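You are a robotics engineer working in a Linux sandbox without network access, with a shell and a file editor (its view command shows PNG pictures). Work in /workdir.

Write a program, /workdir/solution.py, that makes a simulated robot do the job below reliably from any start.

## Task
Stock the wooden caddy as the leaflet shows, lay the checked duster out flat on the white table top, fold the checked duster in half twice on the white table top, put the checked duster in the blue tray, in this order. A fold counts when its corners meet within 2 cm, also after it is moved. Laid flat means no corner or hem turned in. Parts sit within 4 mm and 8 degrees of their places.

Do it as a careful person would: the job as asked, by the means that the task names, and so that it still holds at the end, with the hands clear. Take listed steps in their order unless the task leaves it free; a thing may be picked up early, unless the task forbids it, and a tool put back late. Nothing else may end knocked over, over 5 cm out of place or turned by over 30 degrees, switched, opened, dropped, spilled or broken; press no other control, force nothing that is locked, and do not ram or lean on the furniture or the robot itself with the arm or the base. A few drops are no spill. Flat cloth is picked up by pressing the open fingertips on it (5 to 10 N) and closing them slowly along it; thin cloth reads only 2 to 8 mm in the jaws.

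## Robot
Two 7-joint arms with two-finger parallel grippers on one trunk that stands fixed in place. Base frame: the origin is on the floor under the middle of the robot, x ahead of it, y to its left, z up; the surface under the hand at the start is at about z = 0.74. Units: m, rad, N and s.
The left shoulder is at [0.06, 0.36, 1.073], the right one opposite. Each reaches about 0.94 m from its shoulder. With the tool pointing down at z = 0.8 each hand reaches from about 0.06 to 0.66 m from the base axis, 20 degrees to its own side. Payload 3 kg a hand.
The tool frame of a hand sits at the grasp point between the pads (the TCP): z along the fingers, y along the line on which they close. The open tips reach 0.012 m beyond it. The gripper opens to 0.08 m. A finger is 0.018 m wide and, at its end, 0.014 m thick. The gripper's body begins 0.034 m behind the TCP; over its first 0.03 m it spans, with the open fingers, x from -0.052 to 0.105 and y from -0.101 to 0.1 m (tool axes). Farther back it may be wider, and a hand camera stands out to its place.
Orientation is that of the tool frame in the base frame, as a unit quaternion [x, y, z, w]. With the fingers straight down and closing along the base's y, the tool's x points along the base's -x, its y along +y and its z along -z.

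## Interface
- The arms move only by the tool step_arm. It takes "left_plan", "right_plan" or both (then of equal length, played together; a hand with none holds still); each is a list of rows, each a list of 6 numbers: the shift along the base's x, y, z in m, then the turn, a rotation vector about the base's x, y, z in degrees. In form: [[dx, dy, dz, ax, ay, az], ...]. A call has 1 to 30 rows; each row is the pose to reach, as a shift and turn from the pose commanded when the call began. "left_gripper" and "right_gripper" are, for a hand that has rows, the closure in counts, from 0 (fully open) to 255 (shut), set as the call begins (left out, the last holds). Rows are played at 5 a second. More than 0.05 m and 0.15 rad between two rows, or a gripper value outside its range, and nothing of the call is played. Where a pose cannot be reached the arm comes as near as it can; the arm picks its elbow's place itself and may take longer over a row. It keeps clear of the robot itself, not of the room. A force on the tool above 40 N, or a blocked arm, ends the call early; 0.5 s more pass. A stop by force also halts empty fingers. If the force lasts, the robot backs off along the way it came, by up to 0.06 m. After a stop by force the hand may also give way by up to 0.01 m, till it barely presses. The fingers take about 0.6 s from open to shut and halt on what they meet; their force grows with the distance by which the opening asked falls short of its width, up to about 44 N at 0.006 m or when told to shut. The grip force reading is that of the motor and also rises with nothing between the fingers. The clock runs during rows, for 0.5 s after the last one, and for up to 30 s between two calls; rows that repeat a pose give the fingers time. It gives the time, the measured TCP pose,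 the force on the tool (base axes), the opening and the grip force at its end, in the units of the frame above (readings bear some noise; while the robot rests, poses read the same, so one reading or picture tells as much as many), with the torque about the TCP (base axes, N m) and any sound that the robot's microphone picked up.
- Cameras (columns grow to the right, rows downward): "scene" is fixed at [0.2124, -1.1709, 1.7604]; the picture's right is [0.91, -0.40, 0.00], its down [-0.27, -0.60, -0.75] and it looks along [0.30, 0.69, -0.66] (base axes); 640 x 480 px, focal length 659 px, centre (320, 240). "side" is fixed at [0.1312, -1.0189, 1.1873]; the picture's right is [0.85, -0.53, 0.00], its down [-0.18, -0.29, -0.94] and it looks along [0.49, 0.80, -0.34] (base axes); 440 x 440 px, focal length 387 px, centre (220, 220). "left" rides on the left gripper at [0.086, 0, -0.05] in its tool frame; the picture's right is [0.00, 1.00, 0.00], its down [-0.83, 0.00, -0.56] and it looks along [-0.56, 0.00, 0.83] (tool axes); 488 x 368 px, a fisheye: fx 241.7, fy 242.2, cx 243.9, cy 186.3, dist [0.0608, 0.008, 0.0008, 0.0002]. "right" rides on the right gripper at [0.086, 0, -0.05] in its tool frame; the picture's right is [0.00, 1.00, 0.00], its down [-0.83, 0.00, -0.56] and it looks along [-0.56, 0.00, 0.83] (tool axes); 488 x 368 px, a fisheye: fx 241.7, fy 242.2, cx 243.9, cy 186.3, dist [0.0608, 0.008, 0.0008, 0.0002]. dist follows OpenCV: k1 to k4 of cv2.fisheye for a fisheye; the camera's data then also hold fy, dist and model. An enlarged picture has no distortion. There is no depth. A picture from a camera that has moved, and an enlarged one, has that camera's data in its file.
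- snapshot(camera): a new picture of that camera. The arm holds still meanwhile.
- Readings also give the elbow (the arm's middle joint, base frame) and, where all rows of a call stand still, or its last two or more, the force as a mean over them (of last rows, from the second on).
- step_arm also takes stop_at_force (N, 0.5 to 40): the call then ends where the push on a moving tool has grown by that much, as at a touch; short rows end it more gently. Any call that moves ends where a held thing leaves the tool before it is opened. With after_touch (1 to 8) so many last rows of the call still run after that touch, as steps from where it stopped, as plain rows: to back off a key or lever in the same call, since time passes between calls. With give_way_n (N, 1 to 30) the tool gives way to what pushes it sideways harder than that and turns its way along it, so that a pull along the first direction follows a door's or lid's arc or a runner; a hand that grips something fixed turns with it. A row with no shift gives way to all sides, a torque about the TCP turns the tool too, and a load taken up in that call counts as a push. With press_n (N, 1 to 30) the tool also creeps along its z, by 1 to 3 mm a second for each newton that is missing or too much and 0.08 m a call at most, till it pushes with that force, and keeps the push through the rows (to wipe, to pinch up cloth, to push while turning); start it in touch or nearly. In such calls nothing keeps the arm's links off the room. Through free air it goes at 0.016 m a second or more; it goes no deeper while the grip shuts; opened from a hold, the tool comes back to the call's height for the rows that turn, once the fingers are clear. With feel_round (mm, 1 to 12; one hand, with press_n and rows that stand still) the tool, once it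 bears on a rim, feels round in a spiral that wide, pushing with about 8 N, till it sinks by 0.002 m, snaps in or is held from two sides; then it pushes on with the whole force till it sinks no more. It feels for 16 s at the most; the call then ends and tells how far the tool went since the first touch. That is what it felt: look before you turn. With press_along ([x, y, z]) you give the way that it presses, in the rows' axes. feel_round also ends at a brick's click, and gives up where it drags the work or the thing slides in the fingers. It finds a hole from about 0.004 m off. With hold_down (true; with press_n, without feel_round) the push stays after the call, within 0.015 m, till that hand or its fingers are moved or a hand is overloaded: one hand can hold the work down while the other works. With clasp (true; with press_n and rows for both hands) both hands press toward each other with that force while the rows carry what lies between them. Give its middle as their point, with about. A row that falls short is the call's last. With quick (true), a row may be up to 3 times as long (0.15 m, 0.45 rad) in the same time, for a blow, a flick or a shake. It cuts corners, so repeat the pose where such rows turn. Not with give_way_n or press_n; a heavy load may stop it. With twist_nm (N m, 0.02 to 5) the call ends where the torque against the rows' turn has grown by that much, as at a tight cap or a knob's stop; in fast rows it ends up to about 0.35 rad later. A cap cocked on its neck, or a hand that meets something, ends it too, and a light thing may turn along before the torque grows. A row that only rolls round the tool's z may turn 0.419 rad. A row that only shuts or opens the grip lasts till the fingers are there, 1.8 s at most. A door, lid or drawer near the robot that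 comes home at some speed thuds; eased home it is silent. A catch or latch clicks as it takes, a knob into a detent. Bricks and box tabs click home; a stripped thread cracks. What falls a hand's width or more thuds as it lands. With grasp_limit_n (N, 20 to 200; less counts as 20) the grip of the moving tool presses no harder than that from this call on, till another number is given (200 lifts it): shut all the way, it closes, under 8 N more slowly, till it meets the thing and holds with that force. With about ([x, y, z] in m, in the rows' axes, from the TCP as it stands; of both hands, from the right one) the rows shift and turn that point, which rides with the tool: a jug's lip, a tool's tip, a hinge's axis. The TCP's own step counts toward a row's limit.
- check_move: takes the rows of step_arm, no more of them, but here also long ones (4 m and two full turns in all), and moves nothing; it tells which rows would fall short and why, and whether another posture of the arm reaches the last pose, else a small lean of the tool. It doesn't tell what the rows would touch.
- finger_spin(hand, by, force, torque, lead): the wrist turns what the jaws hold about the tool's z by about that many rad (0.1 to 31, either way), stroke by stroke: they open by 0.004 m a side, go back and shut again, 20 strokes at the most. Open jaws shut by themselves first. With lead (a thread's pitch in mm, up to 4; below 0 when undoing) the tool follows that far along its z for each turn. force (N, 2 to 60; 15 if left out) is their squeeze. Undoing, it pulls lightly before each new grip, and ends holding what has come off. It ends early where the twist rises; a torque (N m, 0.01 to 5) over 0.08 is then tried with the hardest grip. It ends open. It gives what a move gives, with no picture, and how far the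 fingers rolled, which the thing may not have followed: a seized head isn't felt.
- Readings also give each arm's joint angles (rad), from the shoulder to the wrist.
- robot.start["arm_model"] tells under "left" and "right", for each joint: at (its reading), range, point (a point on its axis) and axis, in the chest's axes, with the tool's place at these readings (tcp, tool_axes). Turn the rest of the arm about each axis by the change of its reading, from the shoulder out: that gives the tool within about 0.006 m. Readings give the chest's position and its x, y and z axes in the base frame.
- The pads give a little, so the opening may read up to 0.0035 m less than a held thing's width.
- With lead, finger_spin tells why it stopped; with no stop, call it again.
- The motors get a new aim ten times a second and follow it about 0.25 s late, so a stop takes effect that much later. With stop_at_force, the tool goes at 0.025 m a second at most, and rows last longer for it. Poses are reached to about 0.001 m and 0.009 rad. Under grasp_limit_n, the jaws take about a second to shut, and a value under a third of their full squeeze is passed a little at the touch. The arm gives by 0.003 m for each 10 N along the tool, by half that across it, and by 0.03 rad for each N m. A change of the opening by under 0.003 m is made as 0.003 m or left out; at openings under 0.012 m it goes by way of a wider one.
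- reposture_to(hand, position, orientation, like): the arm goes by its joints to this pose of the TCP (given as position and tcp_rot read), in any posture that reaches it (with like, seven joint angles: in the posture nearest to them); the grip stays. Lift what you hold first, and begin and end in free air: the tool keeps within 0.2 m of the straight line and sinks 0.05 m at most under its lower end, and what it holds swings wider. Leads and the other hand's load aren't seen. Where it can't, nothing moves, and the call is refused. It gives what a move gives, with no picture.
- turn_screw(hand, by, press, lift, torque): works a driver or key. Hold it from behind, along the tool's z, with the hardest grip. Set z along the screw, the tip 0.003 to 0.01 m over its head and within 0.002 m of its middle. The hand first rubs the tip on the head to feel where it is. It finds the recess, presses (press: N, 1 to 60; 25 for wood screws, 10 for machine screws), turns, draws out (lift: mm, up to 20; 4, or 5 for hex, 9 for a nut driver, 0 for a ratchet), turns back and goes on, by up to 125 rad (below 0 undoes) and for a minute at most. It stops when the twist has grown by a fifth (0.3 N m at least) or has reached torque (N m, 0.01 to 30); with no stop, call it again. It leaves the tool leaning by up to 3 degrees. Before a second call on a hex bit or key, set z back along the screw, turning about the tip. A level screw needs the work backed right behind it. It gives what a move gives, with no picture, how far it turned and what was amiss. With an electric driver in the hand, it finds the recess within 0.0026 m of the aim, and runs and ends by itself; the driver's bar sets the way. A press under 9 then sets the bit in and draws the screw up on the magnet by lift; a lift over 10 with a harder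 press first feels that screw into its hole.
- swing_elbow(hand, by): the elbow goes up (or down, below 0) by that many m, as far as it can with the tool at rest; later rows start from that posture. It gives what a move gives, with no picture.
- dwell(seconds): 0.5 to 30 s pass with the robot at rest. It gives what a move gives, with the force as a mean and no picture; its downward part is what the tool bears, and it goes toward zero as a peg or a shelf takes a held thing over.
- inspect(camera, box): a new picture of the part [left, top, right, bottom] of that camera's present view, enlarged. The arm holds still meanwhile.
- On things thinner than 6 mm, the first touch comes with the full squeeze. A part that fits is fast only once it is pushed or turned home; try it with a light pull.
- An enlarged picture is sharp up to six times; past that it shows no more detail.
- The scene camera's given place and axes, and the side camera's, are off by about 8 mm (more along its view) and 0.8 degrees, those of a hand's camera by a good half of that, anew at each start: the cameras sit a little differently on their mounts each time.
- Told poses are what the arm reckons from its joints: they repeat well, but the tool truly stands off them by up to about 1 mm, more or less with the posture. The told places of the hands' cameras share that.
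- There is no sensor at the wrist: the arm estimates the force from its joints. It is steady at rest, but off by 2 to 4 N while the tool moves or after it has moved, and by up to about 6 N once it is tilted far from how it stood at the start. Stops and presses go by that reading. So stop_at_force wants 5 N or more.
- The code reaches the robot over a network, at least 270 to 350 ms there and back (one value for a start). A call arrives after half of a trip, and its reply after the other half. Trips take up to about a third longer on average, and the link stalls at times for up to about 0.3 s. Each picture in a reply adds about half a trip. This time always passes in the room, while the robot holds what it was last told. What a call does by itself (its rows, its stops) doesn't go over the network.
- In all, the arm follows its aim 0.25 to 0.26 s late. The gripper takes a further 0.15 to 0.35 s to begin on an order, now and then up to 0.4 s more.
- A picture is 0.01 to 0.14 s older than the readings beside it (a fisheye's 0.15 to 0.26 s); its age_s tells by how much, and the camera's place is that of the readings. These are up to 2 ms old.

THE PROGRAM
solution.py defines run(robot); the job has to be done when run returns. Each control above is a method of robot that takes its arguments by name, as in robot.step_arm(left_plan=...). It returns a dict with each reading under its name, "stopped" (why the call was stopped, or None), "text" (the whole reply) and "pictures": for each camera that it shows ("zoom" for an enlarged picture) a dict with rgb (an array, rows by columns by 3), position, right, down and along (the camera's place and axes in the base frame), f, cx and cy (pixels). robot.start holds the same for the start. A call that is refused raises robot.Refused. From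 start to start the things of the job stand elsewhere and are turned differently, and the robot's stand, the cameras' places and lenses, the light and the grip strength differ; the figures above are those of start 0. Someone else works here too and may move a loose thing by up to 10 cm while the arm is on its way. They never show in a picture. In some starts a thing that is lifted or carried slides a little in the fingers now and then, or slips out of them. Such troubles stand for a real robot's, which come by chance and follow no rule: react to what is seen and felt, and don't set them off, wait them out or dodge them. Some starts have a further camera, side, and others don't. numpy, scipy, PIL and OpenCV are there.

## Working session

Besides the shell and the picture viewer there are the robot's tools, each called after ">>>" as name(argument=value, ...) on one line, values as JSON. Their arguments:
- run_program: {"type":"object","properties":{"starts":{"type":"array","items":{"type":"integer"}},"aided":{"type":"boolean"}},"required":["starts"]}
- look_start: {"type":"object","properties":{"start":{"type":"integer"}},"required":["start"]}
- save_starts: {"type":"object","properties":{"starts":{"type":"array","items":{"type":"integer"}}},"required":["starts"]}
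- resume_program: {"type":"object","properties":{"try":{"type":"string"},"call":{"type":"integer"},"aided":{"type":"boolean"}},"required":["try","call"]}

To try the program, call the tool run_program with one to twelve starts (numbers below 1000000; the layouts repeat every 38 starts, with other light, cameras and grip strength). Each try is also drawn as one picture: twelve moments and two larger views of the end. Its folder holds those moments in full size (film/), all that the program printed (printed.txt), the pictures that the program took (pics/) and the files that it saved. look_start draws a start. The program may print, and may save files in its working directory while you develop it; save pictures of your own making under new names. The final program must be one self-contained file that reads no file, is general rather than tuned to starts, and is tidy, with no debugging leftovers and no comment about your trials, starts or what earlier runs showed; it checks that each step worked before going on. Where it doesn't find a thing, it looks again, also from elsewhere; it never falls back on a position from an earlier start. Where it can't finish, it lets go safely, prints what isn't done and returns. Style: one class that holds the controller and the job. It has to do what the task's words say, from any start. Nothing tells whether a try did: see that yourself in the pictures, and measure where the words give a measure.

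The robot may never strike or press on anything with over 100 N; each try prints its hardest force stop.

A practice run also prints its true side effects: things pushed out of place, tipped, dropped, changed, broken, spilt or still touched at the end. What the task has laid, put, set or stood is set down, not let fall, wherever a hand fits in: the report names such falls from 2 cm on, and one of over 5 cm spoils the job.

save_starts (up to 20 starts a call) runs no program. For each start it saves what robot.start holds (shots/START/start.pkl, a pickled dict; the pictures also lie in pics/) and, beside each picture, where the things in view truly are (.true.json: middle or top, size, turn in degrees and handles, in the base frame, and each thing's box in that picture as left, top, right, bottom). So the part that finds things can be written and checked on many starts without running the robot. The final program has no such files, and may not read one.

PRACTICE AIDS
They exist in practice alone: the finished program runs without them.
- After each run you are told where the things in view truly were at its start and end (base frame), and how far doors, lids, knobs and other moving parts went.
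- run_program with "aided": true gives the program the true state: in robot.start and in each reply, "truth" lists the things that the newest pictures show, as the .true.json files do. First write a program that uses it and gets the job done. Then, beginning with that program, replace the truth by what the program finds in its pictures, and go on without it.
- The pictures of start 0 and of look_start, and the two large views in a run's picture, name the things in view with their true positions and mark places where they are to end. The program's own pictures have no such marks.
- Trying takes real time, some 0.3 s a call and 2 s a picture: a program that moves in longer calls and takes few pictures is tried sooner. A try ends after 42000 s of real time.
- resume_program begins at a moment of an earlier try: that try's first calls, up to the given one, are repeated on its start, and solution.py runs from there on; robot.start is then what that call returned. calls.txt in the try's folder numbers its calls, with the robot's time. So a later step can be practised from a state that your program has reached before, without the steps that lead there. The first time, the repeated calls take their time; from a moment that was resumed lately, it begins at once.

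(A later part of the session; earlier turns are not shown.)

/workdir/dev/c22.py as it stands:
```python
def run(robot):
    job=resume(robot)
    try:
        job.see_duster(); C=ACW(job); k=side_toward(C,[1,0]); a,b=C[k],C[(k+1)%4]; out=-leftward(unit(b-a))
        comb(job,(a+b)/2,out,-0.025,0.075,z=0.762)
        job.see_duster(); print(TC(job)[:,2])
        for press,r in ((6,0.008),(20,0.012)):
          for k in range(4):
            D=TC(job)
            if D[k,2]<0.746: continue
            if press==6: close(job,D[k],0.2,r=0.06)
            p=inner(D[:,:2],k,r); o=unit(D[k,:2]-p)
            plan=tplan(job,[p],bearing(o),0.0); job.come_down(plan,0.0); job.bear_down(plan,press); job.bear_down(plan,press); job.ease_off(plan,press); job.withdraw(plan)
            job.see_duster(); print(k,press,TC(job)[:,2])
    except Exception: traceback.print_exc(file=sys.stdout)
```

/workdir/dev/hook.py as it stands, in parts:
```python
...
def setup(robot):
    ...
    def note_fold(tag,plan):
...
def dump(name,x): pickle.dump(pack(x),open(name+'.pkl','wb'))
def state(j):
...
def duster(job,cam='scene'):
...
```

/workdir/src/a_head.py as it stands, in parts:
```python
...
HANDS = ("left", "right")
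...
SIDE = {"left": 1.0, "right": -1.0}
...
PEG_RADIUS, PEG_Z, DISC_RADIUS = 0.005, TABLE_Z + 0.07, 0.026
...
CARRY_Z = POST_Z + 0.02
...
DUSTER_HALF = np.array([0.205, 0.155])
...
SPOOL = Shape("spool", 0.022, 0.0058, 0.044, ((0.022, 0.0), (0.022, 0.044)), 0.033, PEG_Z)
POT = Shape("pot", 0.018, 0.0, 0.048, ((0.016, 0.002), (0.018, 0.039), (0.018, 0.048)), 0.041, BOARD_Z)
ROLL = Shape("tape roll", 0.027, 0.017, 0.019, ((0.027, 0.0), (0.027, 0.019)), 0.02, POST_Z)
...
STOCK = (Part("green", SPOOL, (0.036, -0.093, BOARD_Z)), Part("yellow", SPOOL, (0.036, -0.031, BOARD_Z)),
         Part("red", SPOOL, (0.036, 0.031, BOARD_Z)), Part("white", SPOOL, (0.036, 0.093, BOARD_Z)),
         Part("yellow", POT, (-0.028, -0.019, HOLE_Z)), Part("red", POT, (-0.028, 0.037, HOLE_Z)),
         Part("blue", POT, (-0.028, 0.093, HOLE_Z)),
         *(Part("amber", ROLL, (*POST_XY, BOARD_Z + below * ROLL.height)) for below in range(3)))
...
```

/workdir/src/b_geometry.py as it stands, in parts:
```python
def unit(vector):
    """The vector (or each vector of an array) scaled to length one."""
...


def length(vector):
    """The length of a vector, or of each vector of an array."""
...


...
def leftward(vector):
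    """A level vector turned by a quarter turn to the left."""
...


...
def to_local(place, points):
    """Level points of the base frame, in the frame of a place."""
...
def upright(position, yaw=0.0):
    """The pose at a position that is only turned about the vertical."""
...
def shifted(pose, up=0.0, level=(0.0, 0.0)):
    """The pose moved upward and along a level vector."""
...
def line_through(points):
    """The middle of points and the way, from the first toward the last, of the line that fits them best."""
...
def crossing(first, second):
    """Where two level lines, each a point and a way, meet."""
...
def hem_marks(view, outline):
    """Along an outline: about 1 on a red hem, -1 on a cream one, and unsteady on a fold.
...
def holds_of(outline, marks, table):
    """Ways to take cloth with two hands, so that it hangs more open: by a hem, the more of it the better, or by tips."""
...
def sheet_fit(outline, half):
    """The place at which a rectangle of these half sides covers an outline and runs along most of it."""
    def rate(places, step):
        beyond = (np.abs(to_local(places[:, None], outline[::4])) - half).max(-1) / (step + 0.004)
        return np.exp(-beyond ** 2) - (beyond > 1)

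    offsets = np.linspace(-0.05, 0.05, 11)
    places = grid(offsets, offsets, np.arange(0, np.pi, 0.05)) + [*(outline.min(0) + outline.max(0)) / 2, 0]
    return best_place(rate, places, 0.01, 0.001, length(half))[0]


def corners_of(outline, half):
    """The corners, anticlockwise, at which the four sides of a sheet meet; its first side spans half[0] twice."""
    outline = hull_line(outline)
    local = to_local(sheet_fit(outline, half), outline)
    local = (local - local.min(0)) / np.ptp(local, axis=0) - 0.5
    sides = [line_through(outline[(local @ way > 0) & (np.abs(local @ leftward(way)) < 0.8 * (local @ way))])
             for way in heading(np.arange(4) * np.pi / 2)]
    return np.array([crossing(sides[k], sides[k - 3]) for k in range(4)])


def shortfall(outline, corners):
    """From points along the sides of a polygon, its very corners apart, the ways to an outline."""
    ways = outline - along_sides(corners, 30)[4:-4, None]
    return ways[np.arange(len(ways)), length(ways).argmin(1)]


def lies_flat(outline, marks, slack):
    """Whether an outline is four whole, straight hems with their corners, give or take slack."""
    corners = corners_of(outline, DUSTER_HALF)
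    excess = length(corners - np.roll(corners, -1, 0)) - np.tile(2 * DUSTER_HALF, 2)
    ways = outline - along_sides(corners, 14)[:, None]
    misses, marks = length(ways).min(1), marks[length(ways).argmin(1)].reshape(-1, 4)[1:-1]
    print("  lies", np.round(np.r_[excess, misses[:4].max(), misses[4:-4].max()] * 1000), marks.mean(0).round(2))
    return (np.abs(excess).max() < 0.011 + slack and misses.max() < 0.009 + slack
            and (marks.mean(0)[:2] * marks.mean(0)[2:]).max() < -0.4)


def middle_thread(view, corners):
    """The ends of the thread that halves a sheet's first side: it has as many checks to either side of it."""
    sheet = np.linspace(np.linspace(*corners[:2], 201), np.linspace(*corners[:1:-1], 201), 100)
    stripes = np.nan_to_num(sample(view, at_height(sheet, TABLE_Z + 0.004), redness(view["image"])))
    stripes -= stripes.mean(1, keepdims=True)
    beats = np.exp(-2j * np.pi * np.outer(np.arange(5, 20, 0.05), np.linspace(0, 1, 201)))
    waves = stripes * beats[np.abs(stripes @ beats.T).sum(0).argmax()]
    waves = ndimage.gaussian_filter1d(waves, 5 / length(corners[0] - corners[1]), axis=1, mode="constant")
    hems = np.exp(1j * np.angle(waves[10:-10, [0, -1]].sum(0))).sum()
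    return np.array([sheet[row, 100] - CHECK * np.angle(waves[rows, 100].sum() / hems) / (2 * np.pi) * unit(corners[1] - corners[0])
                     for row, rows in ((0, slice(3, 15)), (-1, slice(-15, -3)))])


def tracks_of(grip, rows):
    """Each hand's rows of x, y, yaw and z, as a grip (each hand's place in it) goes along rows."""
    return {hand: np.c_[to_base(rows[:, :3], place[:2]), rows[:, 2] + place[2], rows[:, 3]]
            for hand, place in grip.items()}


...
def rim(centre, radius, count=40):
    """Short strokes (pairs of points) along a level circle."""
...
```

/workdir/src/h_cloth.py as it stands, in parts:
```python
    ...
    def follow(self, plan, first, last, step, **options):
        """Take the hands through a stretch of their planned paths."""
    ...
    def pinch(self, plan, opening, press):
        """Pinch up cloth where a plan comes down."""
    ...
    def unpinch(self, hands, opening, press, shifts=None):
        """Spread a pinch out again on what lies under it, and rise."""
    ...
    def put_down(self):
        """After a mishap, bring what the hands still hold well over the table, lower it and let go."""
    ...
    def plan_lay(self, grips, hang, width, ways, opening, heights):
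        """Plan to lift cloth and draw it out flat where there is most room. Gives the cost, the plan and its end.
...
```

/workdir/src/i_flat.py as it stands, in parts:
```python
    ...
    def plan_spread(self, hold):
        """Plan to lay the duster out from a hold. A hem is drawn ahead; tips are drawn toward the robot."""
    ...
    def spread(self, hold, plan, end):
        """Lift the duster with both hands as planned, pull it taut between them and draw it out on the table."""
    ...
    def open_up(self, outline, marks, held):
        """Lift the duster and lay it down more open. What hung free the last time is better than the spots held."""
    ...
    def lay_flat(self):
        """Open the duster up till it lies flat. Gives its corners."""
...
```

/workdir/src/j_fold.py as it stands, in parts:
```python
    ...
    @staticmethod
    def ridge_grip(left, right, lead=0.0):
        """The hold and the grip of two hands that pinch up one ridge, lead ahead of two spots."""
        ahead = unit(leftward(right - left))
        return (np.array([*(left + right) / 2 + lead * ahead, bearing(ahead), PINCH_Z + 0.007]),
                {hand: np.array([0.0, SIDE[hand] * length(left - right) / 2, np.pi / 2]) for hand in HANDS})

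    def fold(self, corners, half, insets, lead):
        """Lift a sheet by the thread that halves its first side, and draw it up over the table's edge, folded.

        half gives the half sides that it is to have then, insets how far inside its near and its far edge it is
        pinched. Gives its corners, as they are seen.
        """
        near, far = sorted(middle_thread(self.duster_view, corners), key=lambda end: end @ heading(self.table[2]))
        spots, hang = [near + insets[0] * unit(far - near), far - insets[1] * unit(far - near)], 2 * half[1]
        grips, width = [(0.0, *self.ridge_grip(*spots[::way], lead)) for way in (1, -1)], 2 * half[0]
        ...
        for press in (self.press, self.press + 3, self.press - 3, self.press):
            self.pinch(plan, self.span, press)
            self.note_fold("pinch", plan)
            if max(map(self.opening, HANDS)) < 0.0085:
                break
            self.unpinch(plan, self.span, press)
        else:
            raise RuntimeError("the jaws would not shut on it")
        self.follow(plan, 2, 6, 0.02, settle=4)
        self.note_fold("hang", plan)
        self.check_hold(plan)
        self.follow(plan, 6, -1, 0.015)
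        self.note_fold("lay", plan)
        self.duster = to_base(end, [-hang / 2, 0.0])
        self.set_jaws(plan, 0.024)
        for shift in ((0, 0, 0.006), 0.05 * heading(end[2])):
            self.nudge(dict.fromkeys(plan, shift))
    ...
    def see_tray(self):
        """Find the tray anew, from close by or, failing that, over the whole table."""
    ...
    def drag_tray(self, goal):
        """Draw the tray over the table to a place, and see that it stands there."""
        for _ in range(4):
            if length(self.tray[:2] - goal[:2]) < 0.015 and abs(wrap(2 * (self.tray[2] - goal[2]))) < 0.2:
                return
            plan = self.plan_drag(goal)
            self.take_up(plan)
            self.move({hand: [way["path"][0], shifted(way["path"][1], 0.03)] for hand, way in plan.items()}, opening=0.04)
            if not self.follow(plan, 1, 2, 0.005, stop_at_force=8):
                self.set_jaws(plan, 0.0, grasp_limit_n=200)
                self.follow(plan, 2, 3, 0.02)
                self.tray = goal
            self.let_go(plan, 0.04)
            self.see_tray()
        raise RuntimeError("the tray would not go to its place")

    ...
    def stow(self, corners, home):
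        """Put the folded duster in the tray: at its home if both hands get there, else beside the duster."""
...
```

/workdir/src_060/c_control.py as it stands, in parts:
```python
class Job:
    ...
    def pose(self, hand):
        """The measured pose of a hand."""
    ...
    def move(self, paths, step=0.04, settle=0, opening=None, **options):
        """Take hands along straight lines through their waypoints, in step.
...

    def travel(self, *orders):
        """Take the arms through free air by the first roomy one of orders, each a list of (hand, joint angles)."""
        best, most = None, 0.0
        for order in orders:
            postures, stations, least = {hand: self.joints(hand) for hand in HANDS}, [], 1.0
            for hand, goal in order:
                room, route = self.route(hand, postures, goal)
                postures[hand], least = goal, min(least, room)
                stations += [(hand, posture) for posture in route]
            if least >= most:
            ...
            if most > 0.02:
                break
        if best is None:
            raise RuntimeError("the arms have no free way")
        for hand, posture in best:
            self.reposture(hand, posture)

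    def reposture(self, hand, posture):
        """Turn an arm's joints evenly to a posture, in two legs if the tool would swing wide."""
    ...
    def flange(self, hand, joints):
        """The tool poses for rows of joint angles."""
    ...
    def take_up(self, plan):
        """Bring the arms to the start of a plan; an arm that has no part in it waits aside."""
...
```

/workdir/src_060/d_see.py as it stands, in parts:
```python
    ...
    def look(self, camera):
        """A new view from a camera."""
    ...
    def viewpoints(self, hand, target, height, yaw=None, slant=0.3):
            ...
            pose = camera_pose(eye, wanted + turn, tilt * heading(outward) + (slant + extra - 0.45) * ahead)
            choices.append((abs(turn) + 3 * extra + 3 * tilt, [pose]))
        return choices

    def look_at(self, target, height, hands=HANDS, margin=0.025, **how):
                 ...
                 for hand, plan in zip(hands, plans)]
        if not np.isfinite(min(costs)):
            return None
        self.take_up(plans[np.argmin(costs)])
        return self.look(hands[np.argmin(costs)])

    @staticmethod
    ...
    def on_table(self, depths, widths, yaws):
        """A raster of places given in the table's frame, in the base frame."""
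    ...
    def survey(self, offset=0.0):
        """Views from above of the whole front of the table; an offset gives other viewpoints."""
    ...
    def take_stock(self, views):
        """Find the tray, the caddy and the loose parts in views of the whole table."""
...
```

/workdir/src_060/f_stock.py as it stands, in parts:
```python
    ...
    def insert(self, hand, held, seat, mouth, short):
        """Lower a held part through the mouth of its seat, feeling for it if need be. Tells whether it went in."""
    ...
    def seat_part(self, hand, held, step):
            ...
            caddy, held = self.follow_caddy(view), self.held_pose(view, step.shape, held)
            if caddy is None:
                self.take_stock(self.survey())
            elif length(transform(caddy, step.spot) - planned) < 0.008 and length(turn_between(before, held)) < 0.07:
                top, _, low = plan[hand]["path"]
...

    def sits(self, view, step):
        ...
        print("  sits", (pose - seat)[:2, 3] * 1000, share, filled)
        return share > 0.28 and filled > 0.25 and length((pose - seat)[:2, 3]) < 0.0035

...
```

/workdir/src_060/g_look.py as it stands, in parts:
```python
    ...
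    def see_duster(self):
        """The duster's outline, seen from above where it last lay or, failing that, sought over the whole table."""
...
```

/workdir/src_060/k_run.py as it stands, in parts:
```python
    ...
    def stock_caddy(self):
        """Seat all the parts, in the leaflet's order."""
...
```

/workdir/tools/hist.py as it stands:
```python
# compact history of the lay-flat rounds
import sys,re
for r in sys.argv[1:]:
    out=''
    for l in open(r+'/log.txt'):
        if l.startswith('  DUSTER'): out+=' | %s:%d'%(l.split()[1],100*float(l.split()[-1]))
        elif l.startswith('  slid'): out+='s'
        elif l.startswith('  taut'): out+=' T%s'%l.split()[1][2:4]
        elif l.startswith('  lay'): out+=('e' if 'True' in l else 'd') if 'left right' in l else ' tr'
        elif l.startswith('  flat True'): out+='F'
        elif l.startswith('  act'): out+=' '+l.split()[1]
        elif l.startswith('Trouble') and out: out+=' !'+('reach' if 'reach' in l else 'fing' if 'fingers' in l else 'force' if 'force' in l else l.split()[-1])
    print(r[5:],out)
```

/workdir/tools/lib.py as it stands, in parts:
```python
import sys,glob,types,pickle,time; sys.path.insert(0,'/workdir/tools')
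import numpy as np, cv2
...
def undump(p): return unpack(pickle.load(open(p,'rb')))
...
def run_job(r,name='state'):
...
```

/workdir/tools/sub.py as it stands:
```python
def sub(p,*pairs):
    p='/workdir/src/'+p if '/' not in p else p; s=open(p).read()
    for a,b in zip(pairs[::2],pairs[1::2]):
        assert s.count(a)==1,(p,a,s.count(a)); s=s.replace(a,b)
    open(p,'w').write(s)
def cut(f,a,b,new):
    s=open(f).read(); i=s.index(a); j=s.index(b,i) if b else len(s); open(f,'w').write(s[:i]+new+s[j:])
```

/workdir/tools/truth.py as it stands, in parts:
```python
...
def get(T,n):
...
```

```bash
cd /workdir && grep -B16 -m1 "would not go" runs/060_start1/log.txt | cut -c1-170; echo; grep -B40 "^#169" runs/060_start5/log.txt | grep -v "^#" | cut -c1-170; cat src/e_parts.py
```

```text
#211 396.4/329 snap left  
#212 399.5/331 repo  l n0 p[0.658, 0.3739, 1.038] f[0.2, 1.0, 0.5] w0.0528 dq 0.01 
#213 399.5/332 snap left  
#214 405.5/338 repo  l n0 p[0.7988, 0.3172, 0.8598] f[0.3, -1.5, 1.0] w0.0528 dq 0.01 
#215 405.5/339 snap left  
  held [ 0.0579 -0.0867] 0.6 [ 0.899   0.0194 -1.0039] [0.1018 0.2706] 0.76
#216 410.5/343 repo  l n0 p[0.3751, 0.4577, 1.0397] f[0.3, -0.1, -0.7] w0.0528 dq 0.02 
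#217 412.4/345 repo  r n0 p[0.5145, -0.4727, 1.0375] f[-0.4, -0.2, -0.5] w0.0467 dq 0.03 
#218 412.4/345 snap right  
#219 415.9/348 repo  r n0 p[0.569, -0.1491, 1.0376] f[0.5, -0.1, -0.3] w0.0467 dq 0.03 
#220 415.9/349 snap right  
#221 419.8/352 repo  r n0 p[0.3322, -0.5463, 1.0402] f[-0.1, 0.7, -1.6] w0.0467 dq 0.02 
#222 423.3/354 repo  l n0 p[0.6141, 0.1184, 1.0377] f[0.6, 0.0, 0.2] w0.0528 dq 0.01 
#223 423.3/355 snap left  
#224 425.6/356 repo  l n0 p[0.6574, 0.3757, 1.0381] f[-0.4, -0.8, 0.0] w0.0528 dq 0.01 
#225 425.6/357 snap left  
Trouble with the amber tape roll: it would not go into its seat

  sits [-0.9926 -0.1465] 0.675 1.0
  plan left plan_seating 0.0
  held [0.7777 0.2245] 0.53 [0.0744 0.1864 0.7415] [-0.0907 -0.1557] 0.71
  left [-0.4474 -0.0213 10.801 ] 0.01100000000000001
  sits [-0.7245 -0.6074] 0.425 1.0
  plan left plan_seating 0.0
  held [0.234  0.5635] 0.72 [-0.1193  0.5244  0.4217] [-0.1799 -0.0427] 0.75
  left [ 0.2758 -0.2659  0.4008] 0.0
  sits [ 0.3002 -0.3935] 0.4125 0.995718
    # ------------------------------------------------------------ seeing the caddy and its parts

    def caddy_obstacles(self, without=None):
        """The caddy, the parts and the crumpled duster, which yields about the part left out, as obstacles.

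        Till the caddy is found, the whole table counts as that high.
        """
        if self.caddy is None:
            return [block(self.table, TABLE_HALF, POST_Z)]
        heap = np.array(self.heap)
        for cloth in heap if without is not None else ():
            cloth[5] -= max(without.shape.radius + 0.012 - side_gap(cloth, middle_of(without)), 0)
        return [block(self.caddy, BOARD_HALF, BOARD_Z),
                block([*to_base(self.caddy, POST_XY), 0.0], (0, 0), POST_Z, POST_RADIUS),
                *(block([*to_base(self.caddy, part.spot)[:2], 0.0], (0, 0), PEG_Z, PEG_RADIUS)
                  for part in STOCK if part.shape is SPOOL),
                *(block_of(part) for part in self.loose + self.in_caddy() if part is not without), *heap]

    def in_caddy(self):
        """The parts that are seated, with their spots in the base frame."""
        return [part._replace(spot=to_base(self.caddy, part.spot)) for part in self.seated]

    def find_caddy(self, views, places):
        """Find the caddy by its pattern of colours, searching from places. Tells whether it was seen."""
        marks = {"amber": [at_height(grid([-0.06, 0.0, 0.06], [-0.118, -0.06, 0.005, 0.063, 0.118]), BOARD_Z)]}
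        for part in STOCK[:-3]:
            z = part.spot[2] + part.shape.height if part in self.seated else (part.spot[2] + BOARD_Z) / 2
            marks.setdefault(part.colour, []).append(circle([*part.spot[:2], z], 0.016 if part.shape.bore else 0.006, 6))
        layers = [(view, tint(view["image"], colour), np.vstack(points))
                  for colour, points in marks.items() for view in views if colour != "white"]

        def likeness(places, _):
            found = np.hstack([sample(view, to_base(places[:, None], points), image) for view, image, points in layers])
            return np.nansum(found, 1, keepdims=True) / np.maximum(np.isfinite(found).sum(1, keepdims=True), 35)

        place, marks = best_place(likeness, places, 0.016, 0.003, BOARD_HALF[1])
        self.contrast = marks
        if marks[0] > 0.5:
            self.caddy = place
        return marks[0] > 0.5

    def fit_caddy(self, view):
        """The caddy's exact pose in a view, or None if it is not seen about where it stood."""
        outline = along_sides(at_height(rectangle(BOARD_HALF), BOARD_Z))
        strokes = [np.stack([outline[:-4], outline[4:]], 1), rim([*POST_XY, POST_Z], POST_RADIUS - 0.0025, 20)]
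        for part in STOCK:
            if part.shape is SPOOL:
                strokes.append(rim(part.spot, DISC_RADIUS))
            if part.shape is POT:
                strokes += [rim([*part.spot[:2], BOARD_Z], HOLE_RADIUS), rim([DOT_X, part.spot[1], BOARD_Z], DOT_RADIUS)]
        start = upright([*self.caddy[:2], 0.0], self.caddy[2])
        pose, share = fit_edges(view, np.vstack(strokes), start, (0.005, 0.005, 0, 0, 0, 0.05))
        self.share = share
        if share < 0.35:
            return None
        self.caddy = np.array([*pose[:2, 3], bearing(pose[:2, 0])])
        return pose

    def find_heap(self, views):
        """Find the crumpled duster, as the largest patch of reddish checks, and keep it as an obstacle."""
        spots = level_grid(self.table, 0.78, 0.004, TABLE_Z + 0.02)
        votes = []
        for view in views:
            vote = sample(view, spots, reddish(view["image"]) * ~self.on_leaflet(view))
            votes.append(np.where(unit(view["frame"][:3, 3] - spots)[..., 2] > 0.65, vote - 0.4, np.nan))
        checks = (np.nansum(votes, 0) > 0) & within(self.table, TABLE_HALF, spots) & ~within(self.caddy, BOARD_HALF, spots)
        patches, count = ndimage.label(ndimage.binary_closing(checks, iterations=2))
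        if count:
            patch = np.float32(spots[patches == 1 + np.bincount(patches.ravel())[1:].argmax(), :2])
            self.duster, way = line_through(patch)
            self.heap = [block([*middle, np.radians(turn)], np.array(sides) / 2 - 0.01, HEAP_Z, 0.016)
                         for middle, sides, turn in map(cv2.minAreaRect, np.array_split(patch[np.argsort(patch @ way)], 4))]

    def accounted_for(self, view, colour):
        """The pixels of a view where things already known may show a colour."""
        hulls = [hull_of(part) for part in self.loose + self.in_caddy() if colour in (part.colour, "white")]
        for part in STOCK:
            if part.colour == colour and part.shape is not ROLL:
                radius = DISC_RADIUS if part.shape is SPOOL else HOLE_RADIUS
                hulls.append(circle(to_base(self.caddy, [*part.spot[:2], BOARD_Z]), radius + 0.002))
            if part[:2] == (colour, POT):
                hulls.append(circle(to_base(self.caddy, [DOT_X, part.spot[1], BOARD_Z]), DOT_RADIUS + 0.002))
        if colour == "amber":
            hulls += [hull_of_block(wood) for wood in self.caddy_obstacles()[:6]]
        if colour == "blue":
            hulls.append(hull_of_block(block(self.tray, TRAY_HALF, TABLE_Z + TRAY_HEIGHT), 0.005))
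        if colour in ("red", "white"):
            hulls += map(hull_of_block, self.heap)
        beyond_table = colour in ("blue", "white") and ~within(self.table, TABLE_HALF - 0.006, ground(view))
        return covered(view, hulls) | beyond_table

    def on_leaflet(self, view):
        """The pixels of a view that the leaflet takes up."""
        return covered(view, [] if self.leaflet is None else [to_base(self.leaflet, along_sides(self.leaflet_card()))])

    def part_marks(self, view, raster, colour, shape):
        """How well a view bears out that a part's top lies at each point of a 2 mm raster; NaN if it cannot tell."""
        share = tint(view["image"], colour) * (colour == "white" or ~self.accounted_for(view, colour))
        layers = np.dstack([share, view["image"].max(-1), self.on_leaflet(view)])
        share, value, on_card = np.moveaxis(np.nan_to_num(sample(view, raster, layers), nan=-1.0), -1, 0)
        usable = (value >= 0) & (unit(view["frame"][:3, 3] - raster)[..., 2] > 0.55)
        if self.leaflet is not None:
            usable &= (on_card <= 0) | (to_local(self.leaflet, raster)[..., 0] < 0.01)
        radius, bore = shape.radius / 0.002, shape.bore / 0.002
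        face = (bore + 1 if bore else -1, radius - 1)
        light = np.maximum(ring_mean(value, *face), 1)
        if colour == "white":
            beyond = np.clip((ring_mean(value, radius + 1, radius + 3) / light - 0.8) / 0.3, 0, 1)
        else:
            beyond = ring_mean(share, radius + 1, radius + 3)
        if shape is SPOOL:
            middle = np.clip(1.5 * ring_mean(value, -1, bore - 1) / light - 0.6, 0, 1)
        else:
            middle = ring_mean(share, -1, bore - 1) if bore else np.abs(ring_mean(value, -1, 2) / light - 1)
        usable = ring_mean(np.float32(usable), -1, radius + 2) > 0.98
        usable &= within(self.table, TABLE_HALF - 0.005, raster) & ~within(self.caddy, BOARD_HALF, raster)
        return np.where(usable, ring_mean(share, *face) - 0.6 * beyond - 1.2 * middle, np.nan)

    def find_parts(self, views):
        """Bring the list of standing parts up to date, as far as views show the table."""
        eyes = np.array([view["frame"][:3, 3] for view in views])
        reach = 1.4 * (eyes[:, 2:] - TABLE_Z) + 0.02
        low = np.clip((to_local(self.table, eyes) - reach).min(0), -TABLE_HALF - 0.05, TABLE_HALF - 0.1)
        high = np.clip((to_local(self.table, eyes) + reach).max(0), low + 0.1, TABLE_HALF + 0.03)
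        spots = to_base(self.table, np.stack(np.meshgrid(*map(np.arange, low, high, (0.002, 0.002))), -1))
        for colour, shape in dict.fromkeys(part[:2] for part in STOCK):
            before = [part for part in self.loose if part[:2] == (colour, shape) and stands(part)]
            self.loose = [part for part in self.loose if part[:2] != (colour, shape) or not stands(part)]
            wanted = self.missing(colour, shape)
            if wanted <= 0:
                continue
            raster = at_height(spots, TABLE_Z + shape.height)
            marks = np.array([self.part_marks(view, raster, colour, shape) for view in views])
            weights = length(eyes[:, None, None] - raster) ** -6 * np.isfinite(marks)
            marks, seen = np.nansum(marks * weights, 0) / (weights.sum(0) + 1e-9), spots[weights.any(0)]
            found = []
            while len(found) < wanted and marks.max() > 0.6:
                peak = np.unravel_index(marks.argmax(), marks.shape)
                pose, _ = self.fit_part(views[weights[(..., *peak)].argmax()], shape,
                                        upright(at_height(spots[peak], TABLE_Z)), (0.003, 0.003, 0, 0, 0, 0))
                self.marks = getattr(self, "marks", []) + [round(float(marks.max()), 2)]
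                found.append(Part(colour, shape, pose[:3, 3]))
                marks[length(spots - spots[peak]) < 1.8 * shape.radius] = 0
            found += [part for part in before if (length(seen - part.spot[:2]) < 0.008).sum() < 45
                      and all(length(part.spot - new.spot) > 0.03 for new in found)]
            self.loose += found[:wanted]

    def missing(self, colour, shape):
        """How many parts of a sort are neither seated nor known to be anywhere else."""
        wanted, known = ([part[:2] for part in parts].count((colour, shape)) for parts in (STOCK, self.seated + self.loose))
        return wanted - known

    @staticmethod
    def fit_part(view, shape, pose, freedom, reaches=(4, 2.5, 2)):
        """The exact pose of a part whose foot is about at pose, and how well its edges bear that out."""
        eye = transform(np.linalg.inv(pose), view["frame"][:3, 3])
        foot = rim([0, 0, shape.rims[0][1]], shape.rims[0][0], 90)
        strokes = [foot[unit(foot[:, 0, :2]) @ eye[:2] > shape.radius + 0.3 * length(eye[:2])],
                   rim([0, 0, shape.height], shape.radius, 60)]
        strokes += [rim([0, 0, shape.height], shape.bore, 20)] if shape.bore else []
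        return fit_edges(view, np.vstack(strokes), pose, freedom, reaches)

    def stray_signs(self, view, colour, scale):
        """From 0 to 1 for each pixel: whether it shows a thing of a colour that is not accounted for.

        scale is the size in pixels of a spool's ridges, by which a white spool is told from the table.
        """
        image, known = view["image"], self.accounted_for(view, colour)
        signs = np.nan_to_num(tint(image, colour))
        if colour == "amber":
            known &= covered(view, map(hull_of, self.loose + self.in_caddy())) | (image[..., 2] > 0.38 * image[..., 0])
        if colour == "white":
            grey = np.log(view["whole"].mean(-1) + 20)
            detail = np.abs(cv2.GaussianBlur(grey, (0, 0), 0.2 * scale) - cv2.GaussianBlur(grey, (0, 0), 0.5 * scale))
            neutral = np.ptp(image, axis=-1) < 0.16 * image.max(-1) + 6
            among_neutral = ndimage.minimum_filter(neutral & ~known, round(2 * scale) | 1)
            edges = np.uint8((detail > 0.02) & among_neutral)
            backdrop = covered(view, [to_base(place, along_sides(at_height(rectangle(half - 0.004), z)))
                                      for place, half, z in ((self.caddy, BOARD_HALF, BOARD_Z),
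                                                             (self.tray, TRAY_HALF - 0.008, TABLE_Z))])
            signs = np.float32((cv2.morphologyEx(edges, cv2.MORPH_CLOSE, disc(round(4 * scale) // 2)) > 0) | (backdrop & neutral))
        return signs * ~(known | ndimage.maximum_filter(self.on_leaflet(view), round(3 * scale)))

    def stray_spots(self, views, colour):
        """The likeliest spots of a thing of a colour that is not accounted for, the best first."""
        spots = level_grid(self.table, 0.78, 0.004, TABLE_Z + 0.028)
        signs = []
        for view in views:
            layers = np.dstack([self.stray_signs(view, colour, 3), view["image"][..., 0]])
            sign, seen = np.moveaxis(sample(view, spots, layers), -1, 0)
            signs.append(np.where(np.isfinite(seen) & (unit(view["frame"][:3, 3] - spots)[..., 2] > 0.6), sign, np.nan))
        marks = ring_mean(np.nansum(signs, 0) / np.maximum(np.isfinite(signs).sum(0), 1), -1, 5)
        marks *= within(self.table, TABLE_HALF, spots)
        found = []
        while len(found) < 2 and marks.max() > 0.25:
            found.append(spots[np.unravel_index(marks.argmax(), marks.shape)])
            print("  stray spot", found[-1], marks.max())
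            marks[length(spots - found[-1]) < 0.05] = 0
        return found

    def silhouette(self, view, colour, spot):
        """Per pixel of an enlarged view: 1 on the stray part about a spot, -1 off it, 0 where it cannot be told."""
        scale = 0.004 * view["focal"][0] / length(spot - view["frame"][:3, 3])
        signs = ndimage.binary_opening(self.stray_signs(view, colour, scale) > 0.5, iterations=round(0.6 * scale))
        blobs, count = ndimage.label(ndimage.maximum_filter(signs, round(5 * scale)))
        inside = np.zeros(signs.shape, np.uint8)
        if count:
            signs &= blobs == np.bincount(blobs[signs]).argmax()
            cv2.fillConvexPoly(inside, cv2.convexHull(cv2.findNonZero(np.uint8(signs))), 1)
        in_front = [hull_of_block(thing) for thing in self.caddy_obstacles()[1:]
                    if length(thing[:2] - view["frame"][:2, 3]) < length(spot[:2] - view["frame"][:2, 3])]
        unsure = covered(view, in_front) | self.on_leaflet(view) | np.isnan(view["image"][..., 0])
        return np.where(inside, 1.0, np.where(unsure | self.accounted_for(view, colour), -0.05, -1.0))

    def fit_stray(self, views, step, spot):
        """The part, in any attitude, whose outline best fits what enlarged views show about a spot, or None."""
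        layers = [cv2.resize(self.silhouette(view, step.colour, spot), None, fx=0.25, fy=0.25,
                             interpolation=cv2.INTER_AREA) for view in views]

        def parts(guesses):
            axis = unit(guesses[..., 3:])
            return Part(step.colour, step.shape, guesses[..., :3] - axis * step.shape.height / 2, axis)

        def likeness(guesses):
            total, hulls = np.zeros(len(guesses)), hull_of(parts(guesses), 0.0)
            for view, layer in zip(views, layers):
                for k, outline in enumerate(np.int32(4 * project(view, hulls) - 6)):
                    mask = cv2.fillConvexPoly(np.zeros(layer.shape, np.uint8), cv2.convexHull(outline), 1, shift=4)
                    total[k] += layer[mask > 0].sum()
            return total / max(sum(layer[layer > 0].sum() for layer in layers), 1)

        chance = np.random.default_rng(0)
        axes = [(0, 0, 1), (0, 0, -1), *circle([0, 0, 0], 1, 12), *circle([0, 0, 1], 1, 6), *circle([0, 0, -1], 1, 6)]
        guesses = np.hstack([np.tile(spot, (len(axes), 1)), 0.03 * unit(axes)])
        for spread in np.geomspace(0.008, 0.0003, 30):
            trials = guesses[:, None] + spread * chance.normal(size=(len(guesses), 20, 6)) * (np.arange(20) > 0)[:, None]
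            marks = likeness(np.concatenate(trials)).reshape(len(guesses), -1)
            order = np.argsort(-marks.max(1))[:max(len(guesses) - 1, 4)]
            guesses = trials[order, marks.argmax(1)[order]]
        part = parts(guesses[0])
        print("  stray", middle_of(part), part.axis, marks.max(1)[order])
        if marks.max() < 0.65 or hull_of(part, 0.0)[:, 2].min() < TABLE_Z - 0.008:
            return None
        return flipped(part) if step.shape.bore and part.axis[2] < 0 else part

    def examine(self, step, spot):
        """Look closely from several sides at a stray part about a spot. Gives it as it lies, or None."""
        outward, views = bearing(spot[:2]), []
        for turn, slant in ((0.0, 0.15), (-1.1, 0.7), (0.9, 0.7)):
            view = self.look_at(spot, 0.21, yaw=outward + turn, slant=slant)
            if view is not None:
                views.append(self.enlarge(view, spot, 0.06))
        self.note_stray(views, step, spot)
        part = self.fit_stray(views, step, spot) if len(views) > 1 else None
        if part is None or hull_of(part, 0.0)[:, 2].min() > TABLE_Z + 0.0035 or 0.15 < abs(part.axis[2]) < 0.98:
            return part
        axis = unit(part.axis * ([0, 0, 1] if abs(part.axis[2]) > 0.5 else [1, 1, 0]))
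        middle = at_height(middle_of(part), TABLE_Z + (part.shape.height / 2 if axis[2] else part.shape.radius))
        return part._replace(spot=middle - axis * part.shape.height / 2, axis=axis)
```

```bash
cd /workdir && cat > /tmp/e.py <<'E'
import sys,re; sys.path.insert(0,'/workdir/tools')
from sub import *
sub('e_parts.py','''        for part in STOCK:
            if part.shape is SPOOL:
                strokes.append(rim(part.spot, DISC_RADIUS))
            if part.shape is POT:
''','''        for part in STOCK[:-3]:
            if part in self.seated:
                strokes.append(rim(np.add(part.spot, [0, 0, part.shape.height]), part.shape.radius))
            elif part.shape is SPOOL:
                strokes.append(rim(part.spot, DISC_RADIUS))
            else:
''')
sub('f_stock.py','return share > 0.28 and filled','return (share > 0.28 or shape is ROLL) and filled','''        for _ in range(4):
            plan, planned''','''        for attempt in range(4):
            plan, planned''','''            if caddy is None:
                self.take_stock(self.survey())
            elif length''','''            if caddy is None and attempt % 2 == 0:
                self.take_stock(self.survey())
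                continue
            caddy = upright([*self.caddy[:2], 0.0], self.caddy[2]) if caddy is None else caddy
            if length''')
sub('d_see.py','''            choices.append((abs(turn) + 3 * extra + 3 * tilt, [pose]))''','''            choices.append((abs(turn) + 3 * extra + 3 * tilt + 30 * max(0.25 - pose[0, 3], 0), [pose]))''',
'''        if not np.isfinite(min(costs)):
            return None
        self.take_up(plans[np.argmin(costs)])
        return self.look(hands[np.argmin(costs)])
''','''        for k in np.argsort(costs)[:np.isfinite(costs).sum()]:
            with suppress(RuntimeError):
                self.take_up(plans[k])
                return self.look(hands[k])
        return None
''')
sub('c_control.py','''    def travel(self, *orders):
        """Take the arms through free air by the first roomy one of orders, each a list of (hand, joint angles)."""
''','''    def stations(self, orders):
        """The way through free air by the first roomy one of orders, all lists of (hand, joint angles), or None."""
''','''        if best is None:
            raise RuntimeError("the arms have no free way")
        for hand, posture in best:
            self.reposture(hand, posture)
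''','''        return best

    def travel(self, *orders):
        """Take the arms through free air by one of orders. Where they are hemmed in, they draw back first."""
        for _ in range(3):
            stations = self.stations(orders)
            if stations is not None:
                try:
                    for hand, posture in stations:
                        self.reposture(hand, posture)
                    return
                except RuntimeError as trouble:
                    if not isinstance(trouble.__cause__, self.robot.Refused):
                        raise
            self.draw_back()
        raise RuntimeError("the arms have no free way")

    def draw_back(self):
        """Raise the hands over the things on the table and take them a little toward where they wait."""
        paths = {}
        for hand, posture in self.rest.items():
            way, up = (self.flange(hand, posture[None])[0] - self.aim[hand])[:2, 3], max(CARRY_Z - self.aim[hand][2, 3], 0)
            paths[hand] = [shifted(self.aim[hand], up), shifted(self.aim[hand], up + 0.02, min(length(way), 0.08) * unit(way))]
        if paths:
            self.move(paths)
''')
cut('src/b_geometry.py','def middle_thread','def tracks_of','''def halving_line(corners, weight):
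    """The near and the far end of the line that halves a sheet's first side, which is the near one, and its third.

    If the sheet is askew, weight tells how much the near corners' meeting counts against the far ones'.
    """
    near, far = corners[:2].mean(0), corners[2:].mean(0)
    square = unit(leftward(weight * (corners[1] - corners[0]) + (1 - weight) * (corners[2] - corners[3])))
    line = (weight * near + (1 - weight) * far, weight * square + (1 - weight) * unit(far - near))
    return np.array([crossing(line, line_through(side)) for side in (corners[:2], corners[2:])])


''')
cut('src/b_geometry.py','def shortfall','def lies_flat','')
cut('src/j_fold.py','    def fold(','        self.follow(plan, 2, 6, 0.02, settle=4)','''    def fold(self, corners, half, insets, weight):
        """Lift a sheet by the line that halves its first side, and draw it up over the table's edge, folded.

        half gives the half sides that it is to have then, insets how far inside its near and its far edge it is
        pinched. Gives its corners, as they are seen.
        """
        width, hang = 2 * half
        for skew, extra in ((0.0, 0), (0.25, 0), (-0.25, 3), (0.35, -3)):
            corners = np.roll(corners, 2 * to_local(self.table, corners).reshape(2, 2, 2)[..., 0].sum(1).argmin(), 0)
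            near, far = halving_line(corners, weight)
            spots = [near + insets[0] * unit(far - near), far - insets[1] * unit(far - near)]
            grips = [(0.0, *self.ridge_grip(*spots[::way], skew)) for way in (1, -1)]
            _, plan, end = self.plan_lay(grips, hang, width, [True], self.span, (hang, 0.012, 0.012))
            self.note_fold("start", plan)
            self.pinch(plan, self.span, self.press + extra)
            self.note_fold("pinch", plan)
            if max(map(self.opening, HANDS)) < 0.0085:
                break
            self.unpinch(plan, self.span, self.press)
            corners = corners_of(self.see_duster(), half[::-1] * [2, 1])
        else:
            raise RuntimeError("the jaws would not shut on it")
''')
sub('j_fold.py','def ridge_grip(left, right, lead=0.0):','def ridge_grip(left, right, skew=0.0):','one ridge, lead ahead of two spots.','one ridge at two spots, their jaws turned by skew.',' + lead * ahead','','/ 2, np.pi / 2])','/ 2, np.pi / 2 + skew * SIDE[hand]])')
open('dev/f3.py','w').write('''def run(robot):
    job=setup(robot)
    try:
        job.stock_caddy(); print('STAGE stocked',job.ncall); dump('stocked',state(job))
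        job.heap=[]; job.see_tray(); job.home=job.tray; job.drag_tray(job.on_table([-0.15], [-0.54], [0.0])[0])
        try:
            C=job.lay_flat(); print('STAGE flat',job.ndust)
            job.span,job.press=0.06,10
            C=job.fold(C, DUSTER_HALF[::-1] / [1, 2], (0.02, 0.02), 0.5)
            job.span,job.press=0.07,16
            C=job.fold(C, DUSTER_HALF / 2, (0.015, 0.036), 0.8)
            job.stow(C,job.home); print('STAGE stowed',spread(duster(job))); job.drag_tray(job.home); job.see_duster(); print('STAGE home',spread(duster(job)))
        except RuntimeError as e: print('Trouble',e); job.put_down()
    except Exception: traceback.print_exc(file=sys.stdout)
    dump('state',state(job))
''')
open('tools/hist.py','w').write('''import sys,re
for r in sys.argv[1:]:
    out=''; lays={}
    for l in open(r+'/log.txt'):
        if l.startswith('  DUSTER'): out+=' | %s:%d'%(l.split()[1],100*float(l.split()[-1]))
        elif l.startswith('  taut'): out+='/%s'%l.split()[1][2:4]
        elif l.startswith('  lay'): lays[re.search(r'\\[.*\\]',l)[0]]='e' if 'True' in l else 'd'
        elif l.startswith('  flat True'): out+='F'
        elif l.startswith('  act'): m=re.search(r'\\[.*\\]',l); out+=' '+l.split()[1]+(lays.get(m[0],'?') if m else '')
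        elif l.startswith('Trouble'): out+=' !'+('reach' if 'reach' in l else 'fing' if 'fingers' in l else 'force' if 'force' in l else l.split()[-1])
        elif l.startswith('Traceback'): out+=' CRASH'
        elif l.startswith('  FOLD'): out+=' ['+l.split('| e')[-1].strip()+']'
        elif l.startswith('STAGE stowed') or l.startswith('STAGE home'): out+=' %s %.0f'%(l.split()[1],1000*float(l.split()[2]))
    print(r[5:],out)
''')
E
python3 /tmp/e.py; cat > /tmp/t.py <<'E'
exec(open('/workdir/tools/lib.py').read())
import io,contextlib
r='/workdir/runs/060_start7'
for name in ('dust01','dust02','dust03','dust08'):
    d=undump(r+'/%s.pkl'%name); j=run_job(r,name); O=d['outline']; m=hem_marks(d['views'][-1],O)
    j.note_action=j.note_hang=lambda:0; j.note_fold=lambda *a:0; j.span,j.press=0.06,10
    print(lies_flat(O,m,0)); j.open_up(O,m,[])
j.draw_back()
d9=undump(r+'/dust09.pkl'); j.see_duster=lambda:d9['outline']
C=j.fold(corners_of(O,DUSTER_HALF), DUSTER_HALF[::-1] / [1, 2], (0.02, 0.02), 0.5)
d9=undump(r+'/dust10.pkl'); j.fold(C, DUSTER_HALF / 2, (0.015, 0.036), 0.8)
for f in sorted(glob.glob('/workdir/runs/06[0-9]*/dust*.pkl')+glob.glob('/workdir/runs/07*/dust*.pkl')):
    d=undump(f)
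    if d['truth'] and d['truth']['lies_open']>0.89:
        o=io.StringIO()
        with contextlib.redirect_stdout(o): F=lies_flat(d['outline'],hem_marks(d['views'][-1],d['outline']),0)
        D=np.array(d['truth']['own_corners'])
        if F or d['truth']['lies_open']>0.965: print(f[14:-4],d['truth']['lies_open'],F,np.round(length(D-np.roll(D,-1,0))*1000),o.getvalue().strip())
E
python3 /tmp/t.py
```

```text
  lies [-190.  -96. -179.  -97.   62.   47.] [-0.63  0.37 -0.31 -0.05]
False
  holds []
  lay 0.66 right [0.4825 0.0697 1.7173] False inf 0.0
  act tr
  lies [155. 236. 182. 286. 353. 308.] [ 0.04 -0.27 -0.08  0.1 ]
False
  holds [(np.float64(1.13), False), (np.float64(0.95), False), (np.float64(0.96), False)]
  lay 3.12 left right [ 0.4358 -0.1691 -3.1696] False inf 1.3
  act D1.1 [ 0.4358 -0.1691 -3.1696]
  taut 0.512
  lies [ -76. -130.  -32.  -76.   30.   19.] [ 1.09  0.2  -0.62  0.74]
False
  holds [(np.float64(1.77), True), (np.float64(0.95), False), (np.float64(0.89), False), (np.float64(1.08), False), (np.float64(0.96), False)]
  lay 2.12 left right [ 0.4369 -0.1291 -3.1696] False inf 0.1
  act H1.8 [ 0.4369 -0.1291 -3.1696]
  taut 0.384
  lies [ 2.  8.  2.  6. 15.  8.] [ 1.05 -0.88 -0.86  0.78]
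False
  holds [(np.float64(2.77), True), (np.float64(3.02), True), (np.float64(2.75), True), (np.float64(3.02), True), (np.float64(1.03), False), (np.float64(1.06), False), (np.float64(1.1), False), (np.float64(0.97), False)]
  lay 1.88 left right [ 0.4558 -0.1696  3.1136] False inf 0.1
  lay 2.59 left right [ 0.7351 -0.1975 -0.028 ] False inf 0.9
  act H3.0 [ 0.4558 -0.1696  3.1136]
  taut 0.459Traceback (most recent call last):
  File "/tmp/t.py", line 10, in <module>
    C=j.fold(corners_of(O,DUSTER_HALF), DUSTER_HALF[::-1] / [1, 2], (0.02, 0.02), 0.5)
  File "<string>", line 2051, in fold
  File "<string>", line 1939, in plan_lay
RuntimeError: the hands cannot lay it out
```

```bash
cd /workdir && cat > /tmp/t2.py <<'E'
exec(open('/workdir/tools/lib.py').read())
r='/workdir/runs/060_start7'; name='dust08'
d=undump(r+'/%s.pkl'%name); j=run_job(r,name); O=d['outline']; m=hem_marks(d['views'][-1],O)
pp=j.plan_pinches
def spy(T,op,*k):
    p=pp(T,op,*k); print(len(T['left']),k,bool(p),[t[min(5,len(t)-1)] for t in T.values()],'' if p or len(T['left'])==1 else ''.join('.' if pp({h:t[k:k+1] for h,t in T.items()},op) else 'x' for k in range(10))); return p
j.plan_pinches=spy
H=holds_of(O,m,j.table); j.plan_spread(max(H[:4],key=lambda h:h.spots[:,0].sum()))
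j.note_action=j.note_hang=lambda:0; j.note_fold=lambda *a:0; j.span,j.press=0.06,10
C=j.fold(corners_of(O,DUSTER_HALF), DUSTER_HALF[::-1] / [1, 2], (0.02, 0.02), 0.5)
E
python3 /tmp/t2.py 2>&1 | cut -c1-200
```

```text
1 () False [array([ 0.669 , -0.3821,  4.5001,  0.761 ]), array([ 0.742 , -0.0435,  4.5001,  0.761 ])] 
1 () False [array([ 0.669 , -0.3821, -1.7831,  0.761 ]), array([ 0.742 , -0.0435, -1.7831,  0.761 ])] 
1 () True [array([ 0.742 , -0.0435,  1.3585,  0.761 ]), array([ 0.669 , -0.3821,  1.3585,  0.761 ])] 
1 () True [array([ 0.742 , -0.0435,  1.3585,  0.761 ]), array([ 0.669 , -0.3821,  1.3585,  0.761 ])] 
10 (inf,) False [array([ 0.3081, -0.0122,  1.5428,  0.824 ]), array([ 0.2984, -0.3585,  1.5428,  0.824 ])] .....x....
10 (inf,) False [array([ 0.3065, -0.0722,  1.5428,  0.824 ]), array([ 0.2968, -0.4185,  1.5428,  0.824 ])] ..........
10 (inf,) False [array([0.3098, 0.0478, 1.5428, 0.824 ]), array([ 0.3001, -0.2985,  1.5428,  0.824 ])] .....x....
10 (inf,) True [array([ 0.5391, -0.0187,  1.5428,  0.9395]), array([ 0.5294, -0.365 ,  1.5428,  0.9395])] 
  lay 2.59 left right [ 0.7351 -0.1975 -0.028 ] False inf 0.9
1 () True [array([ 0.4484, -0.1584,  2.9235,  0.761 ]), array([ 0.7185, -0.2183,  2.9235,  0.761 ])] 
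1 () False [array([ 0.7185, -0.2183, -0.2181,  0.761 ]), array([ 0.4484, -0.1584, -0.2181,  0.761 ])] 
10 (inf,) False [array([ 0.3077, -0.0271,  1.5428,  0.786 ]), array([ 0.3   , -0.3037,  1.5428,  0.786 ])] .....x....
10 (inf,) False [array([ 0.3061, -0.087 ,  1.5428,  0.786 ]), array([ 0.2983, -0.3636,  1.5428,  0.786 ])] .....x....
10 (inf,) False [array([0.3094, 0.0329, 1.5428, 0.786 ]), array([ 0.3017, -0.2437,  1.5428,  0.786 ])] ..........
10 (3,) False [array([ 0.3077, -0.0271,  1.5428,  0.786 ]), array([ 0.3   , -0.3037,  1.5428,  0.786 ])] .....x....
10 (3,) False [array([ 0.3061, -0.087 ,  1.5428,  0.786 ]), array([ 0.2983, -0.3636,  1.5428,  0.786 ])] .....x....
10 (3,) False [array([0.3094, 0.0329, 1.5428, 0.786 ]), array([ 0.3017, -0.2437,  1.5428,  0.786 ])] ..........
Traceback (most recent call last):
  File "/tmp/t2.py", line 10, in <module>
    C=j.fold(corners_of(O,DUSTER_HALF), DUSTER_HALF[::-1] / [1, 2], (0.02, 0.02), 0.5)
  File "<string>", line 2051, in fold
  File "<string>", line 1939, in plan_lay
RuntimeError: the hands cannot lay it out
```

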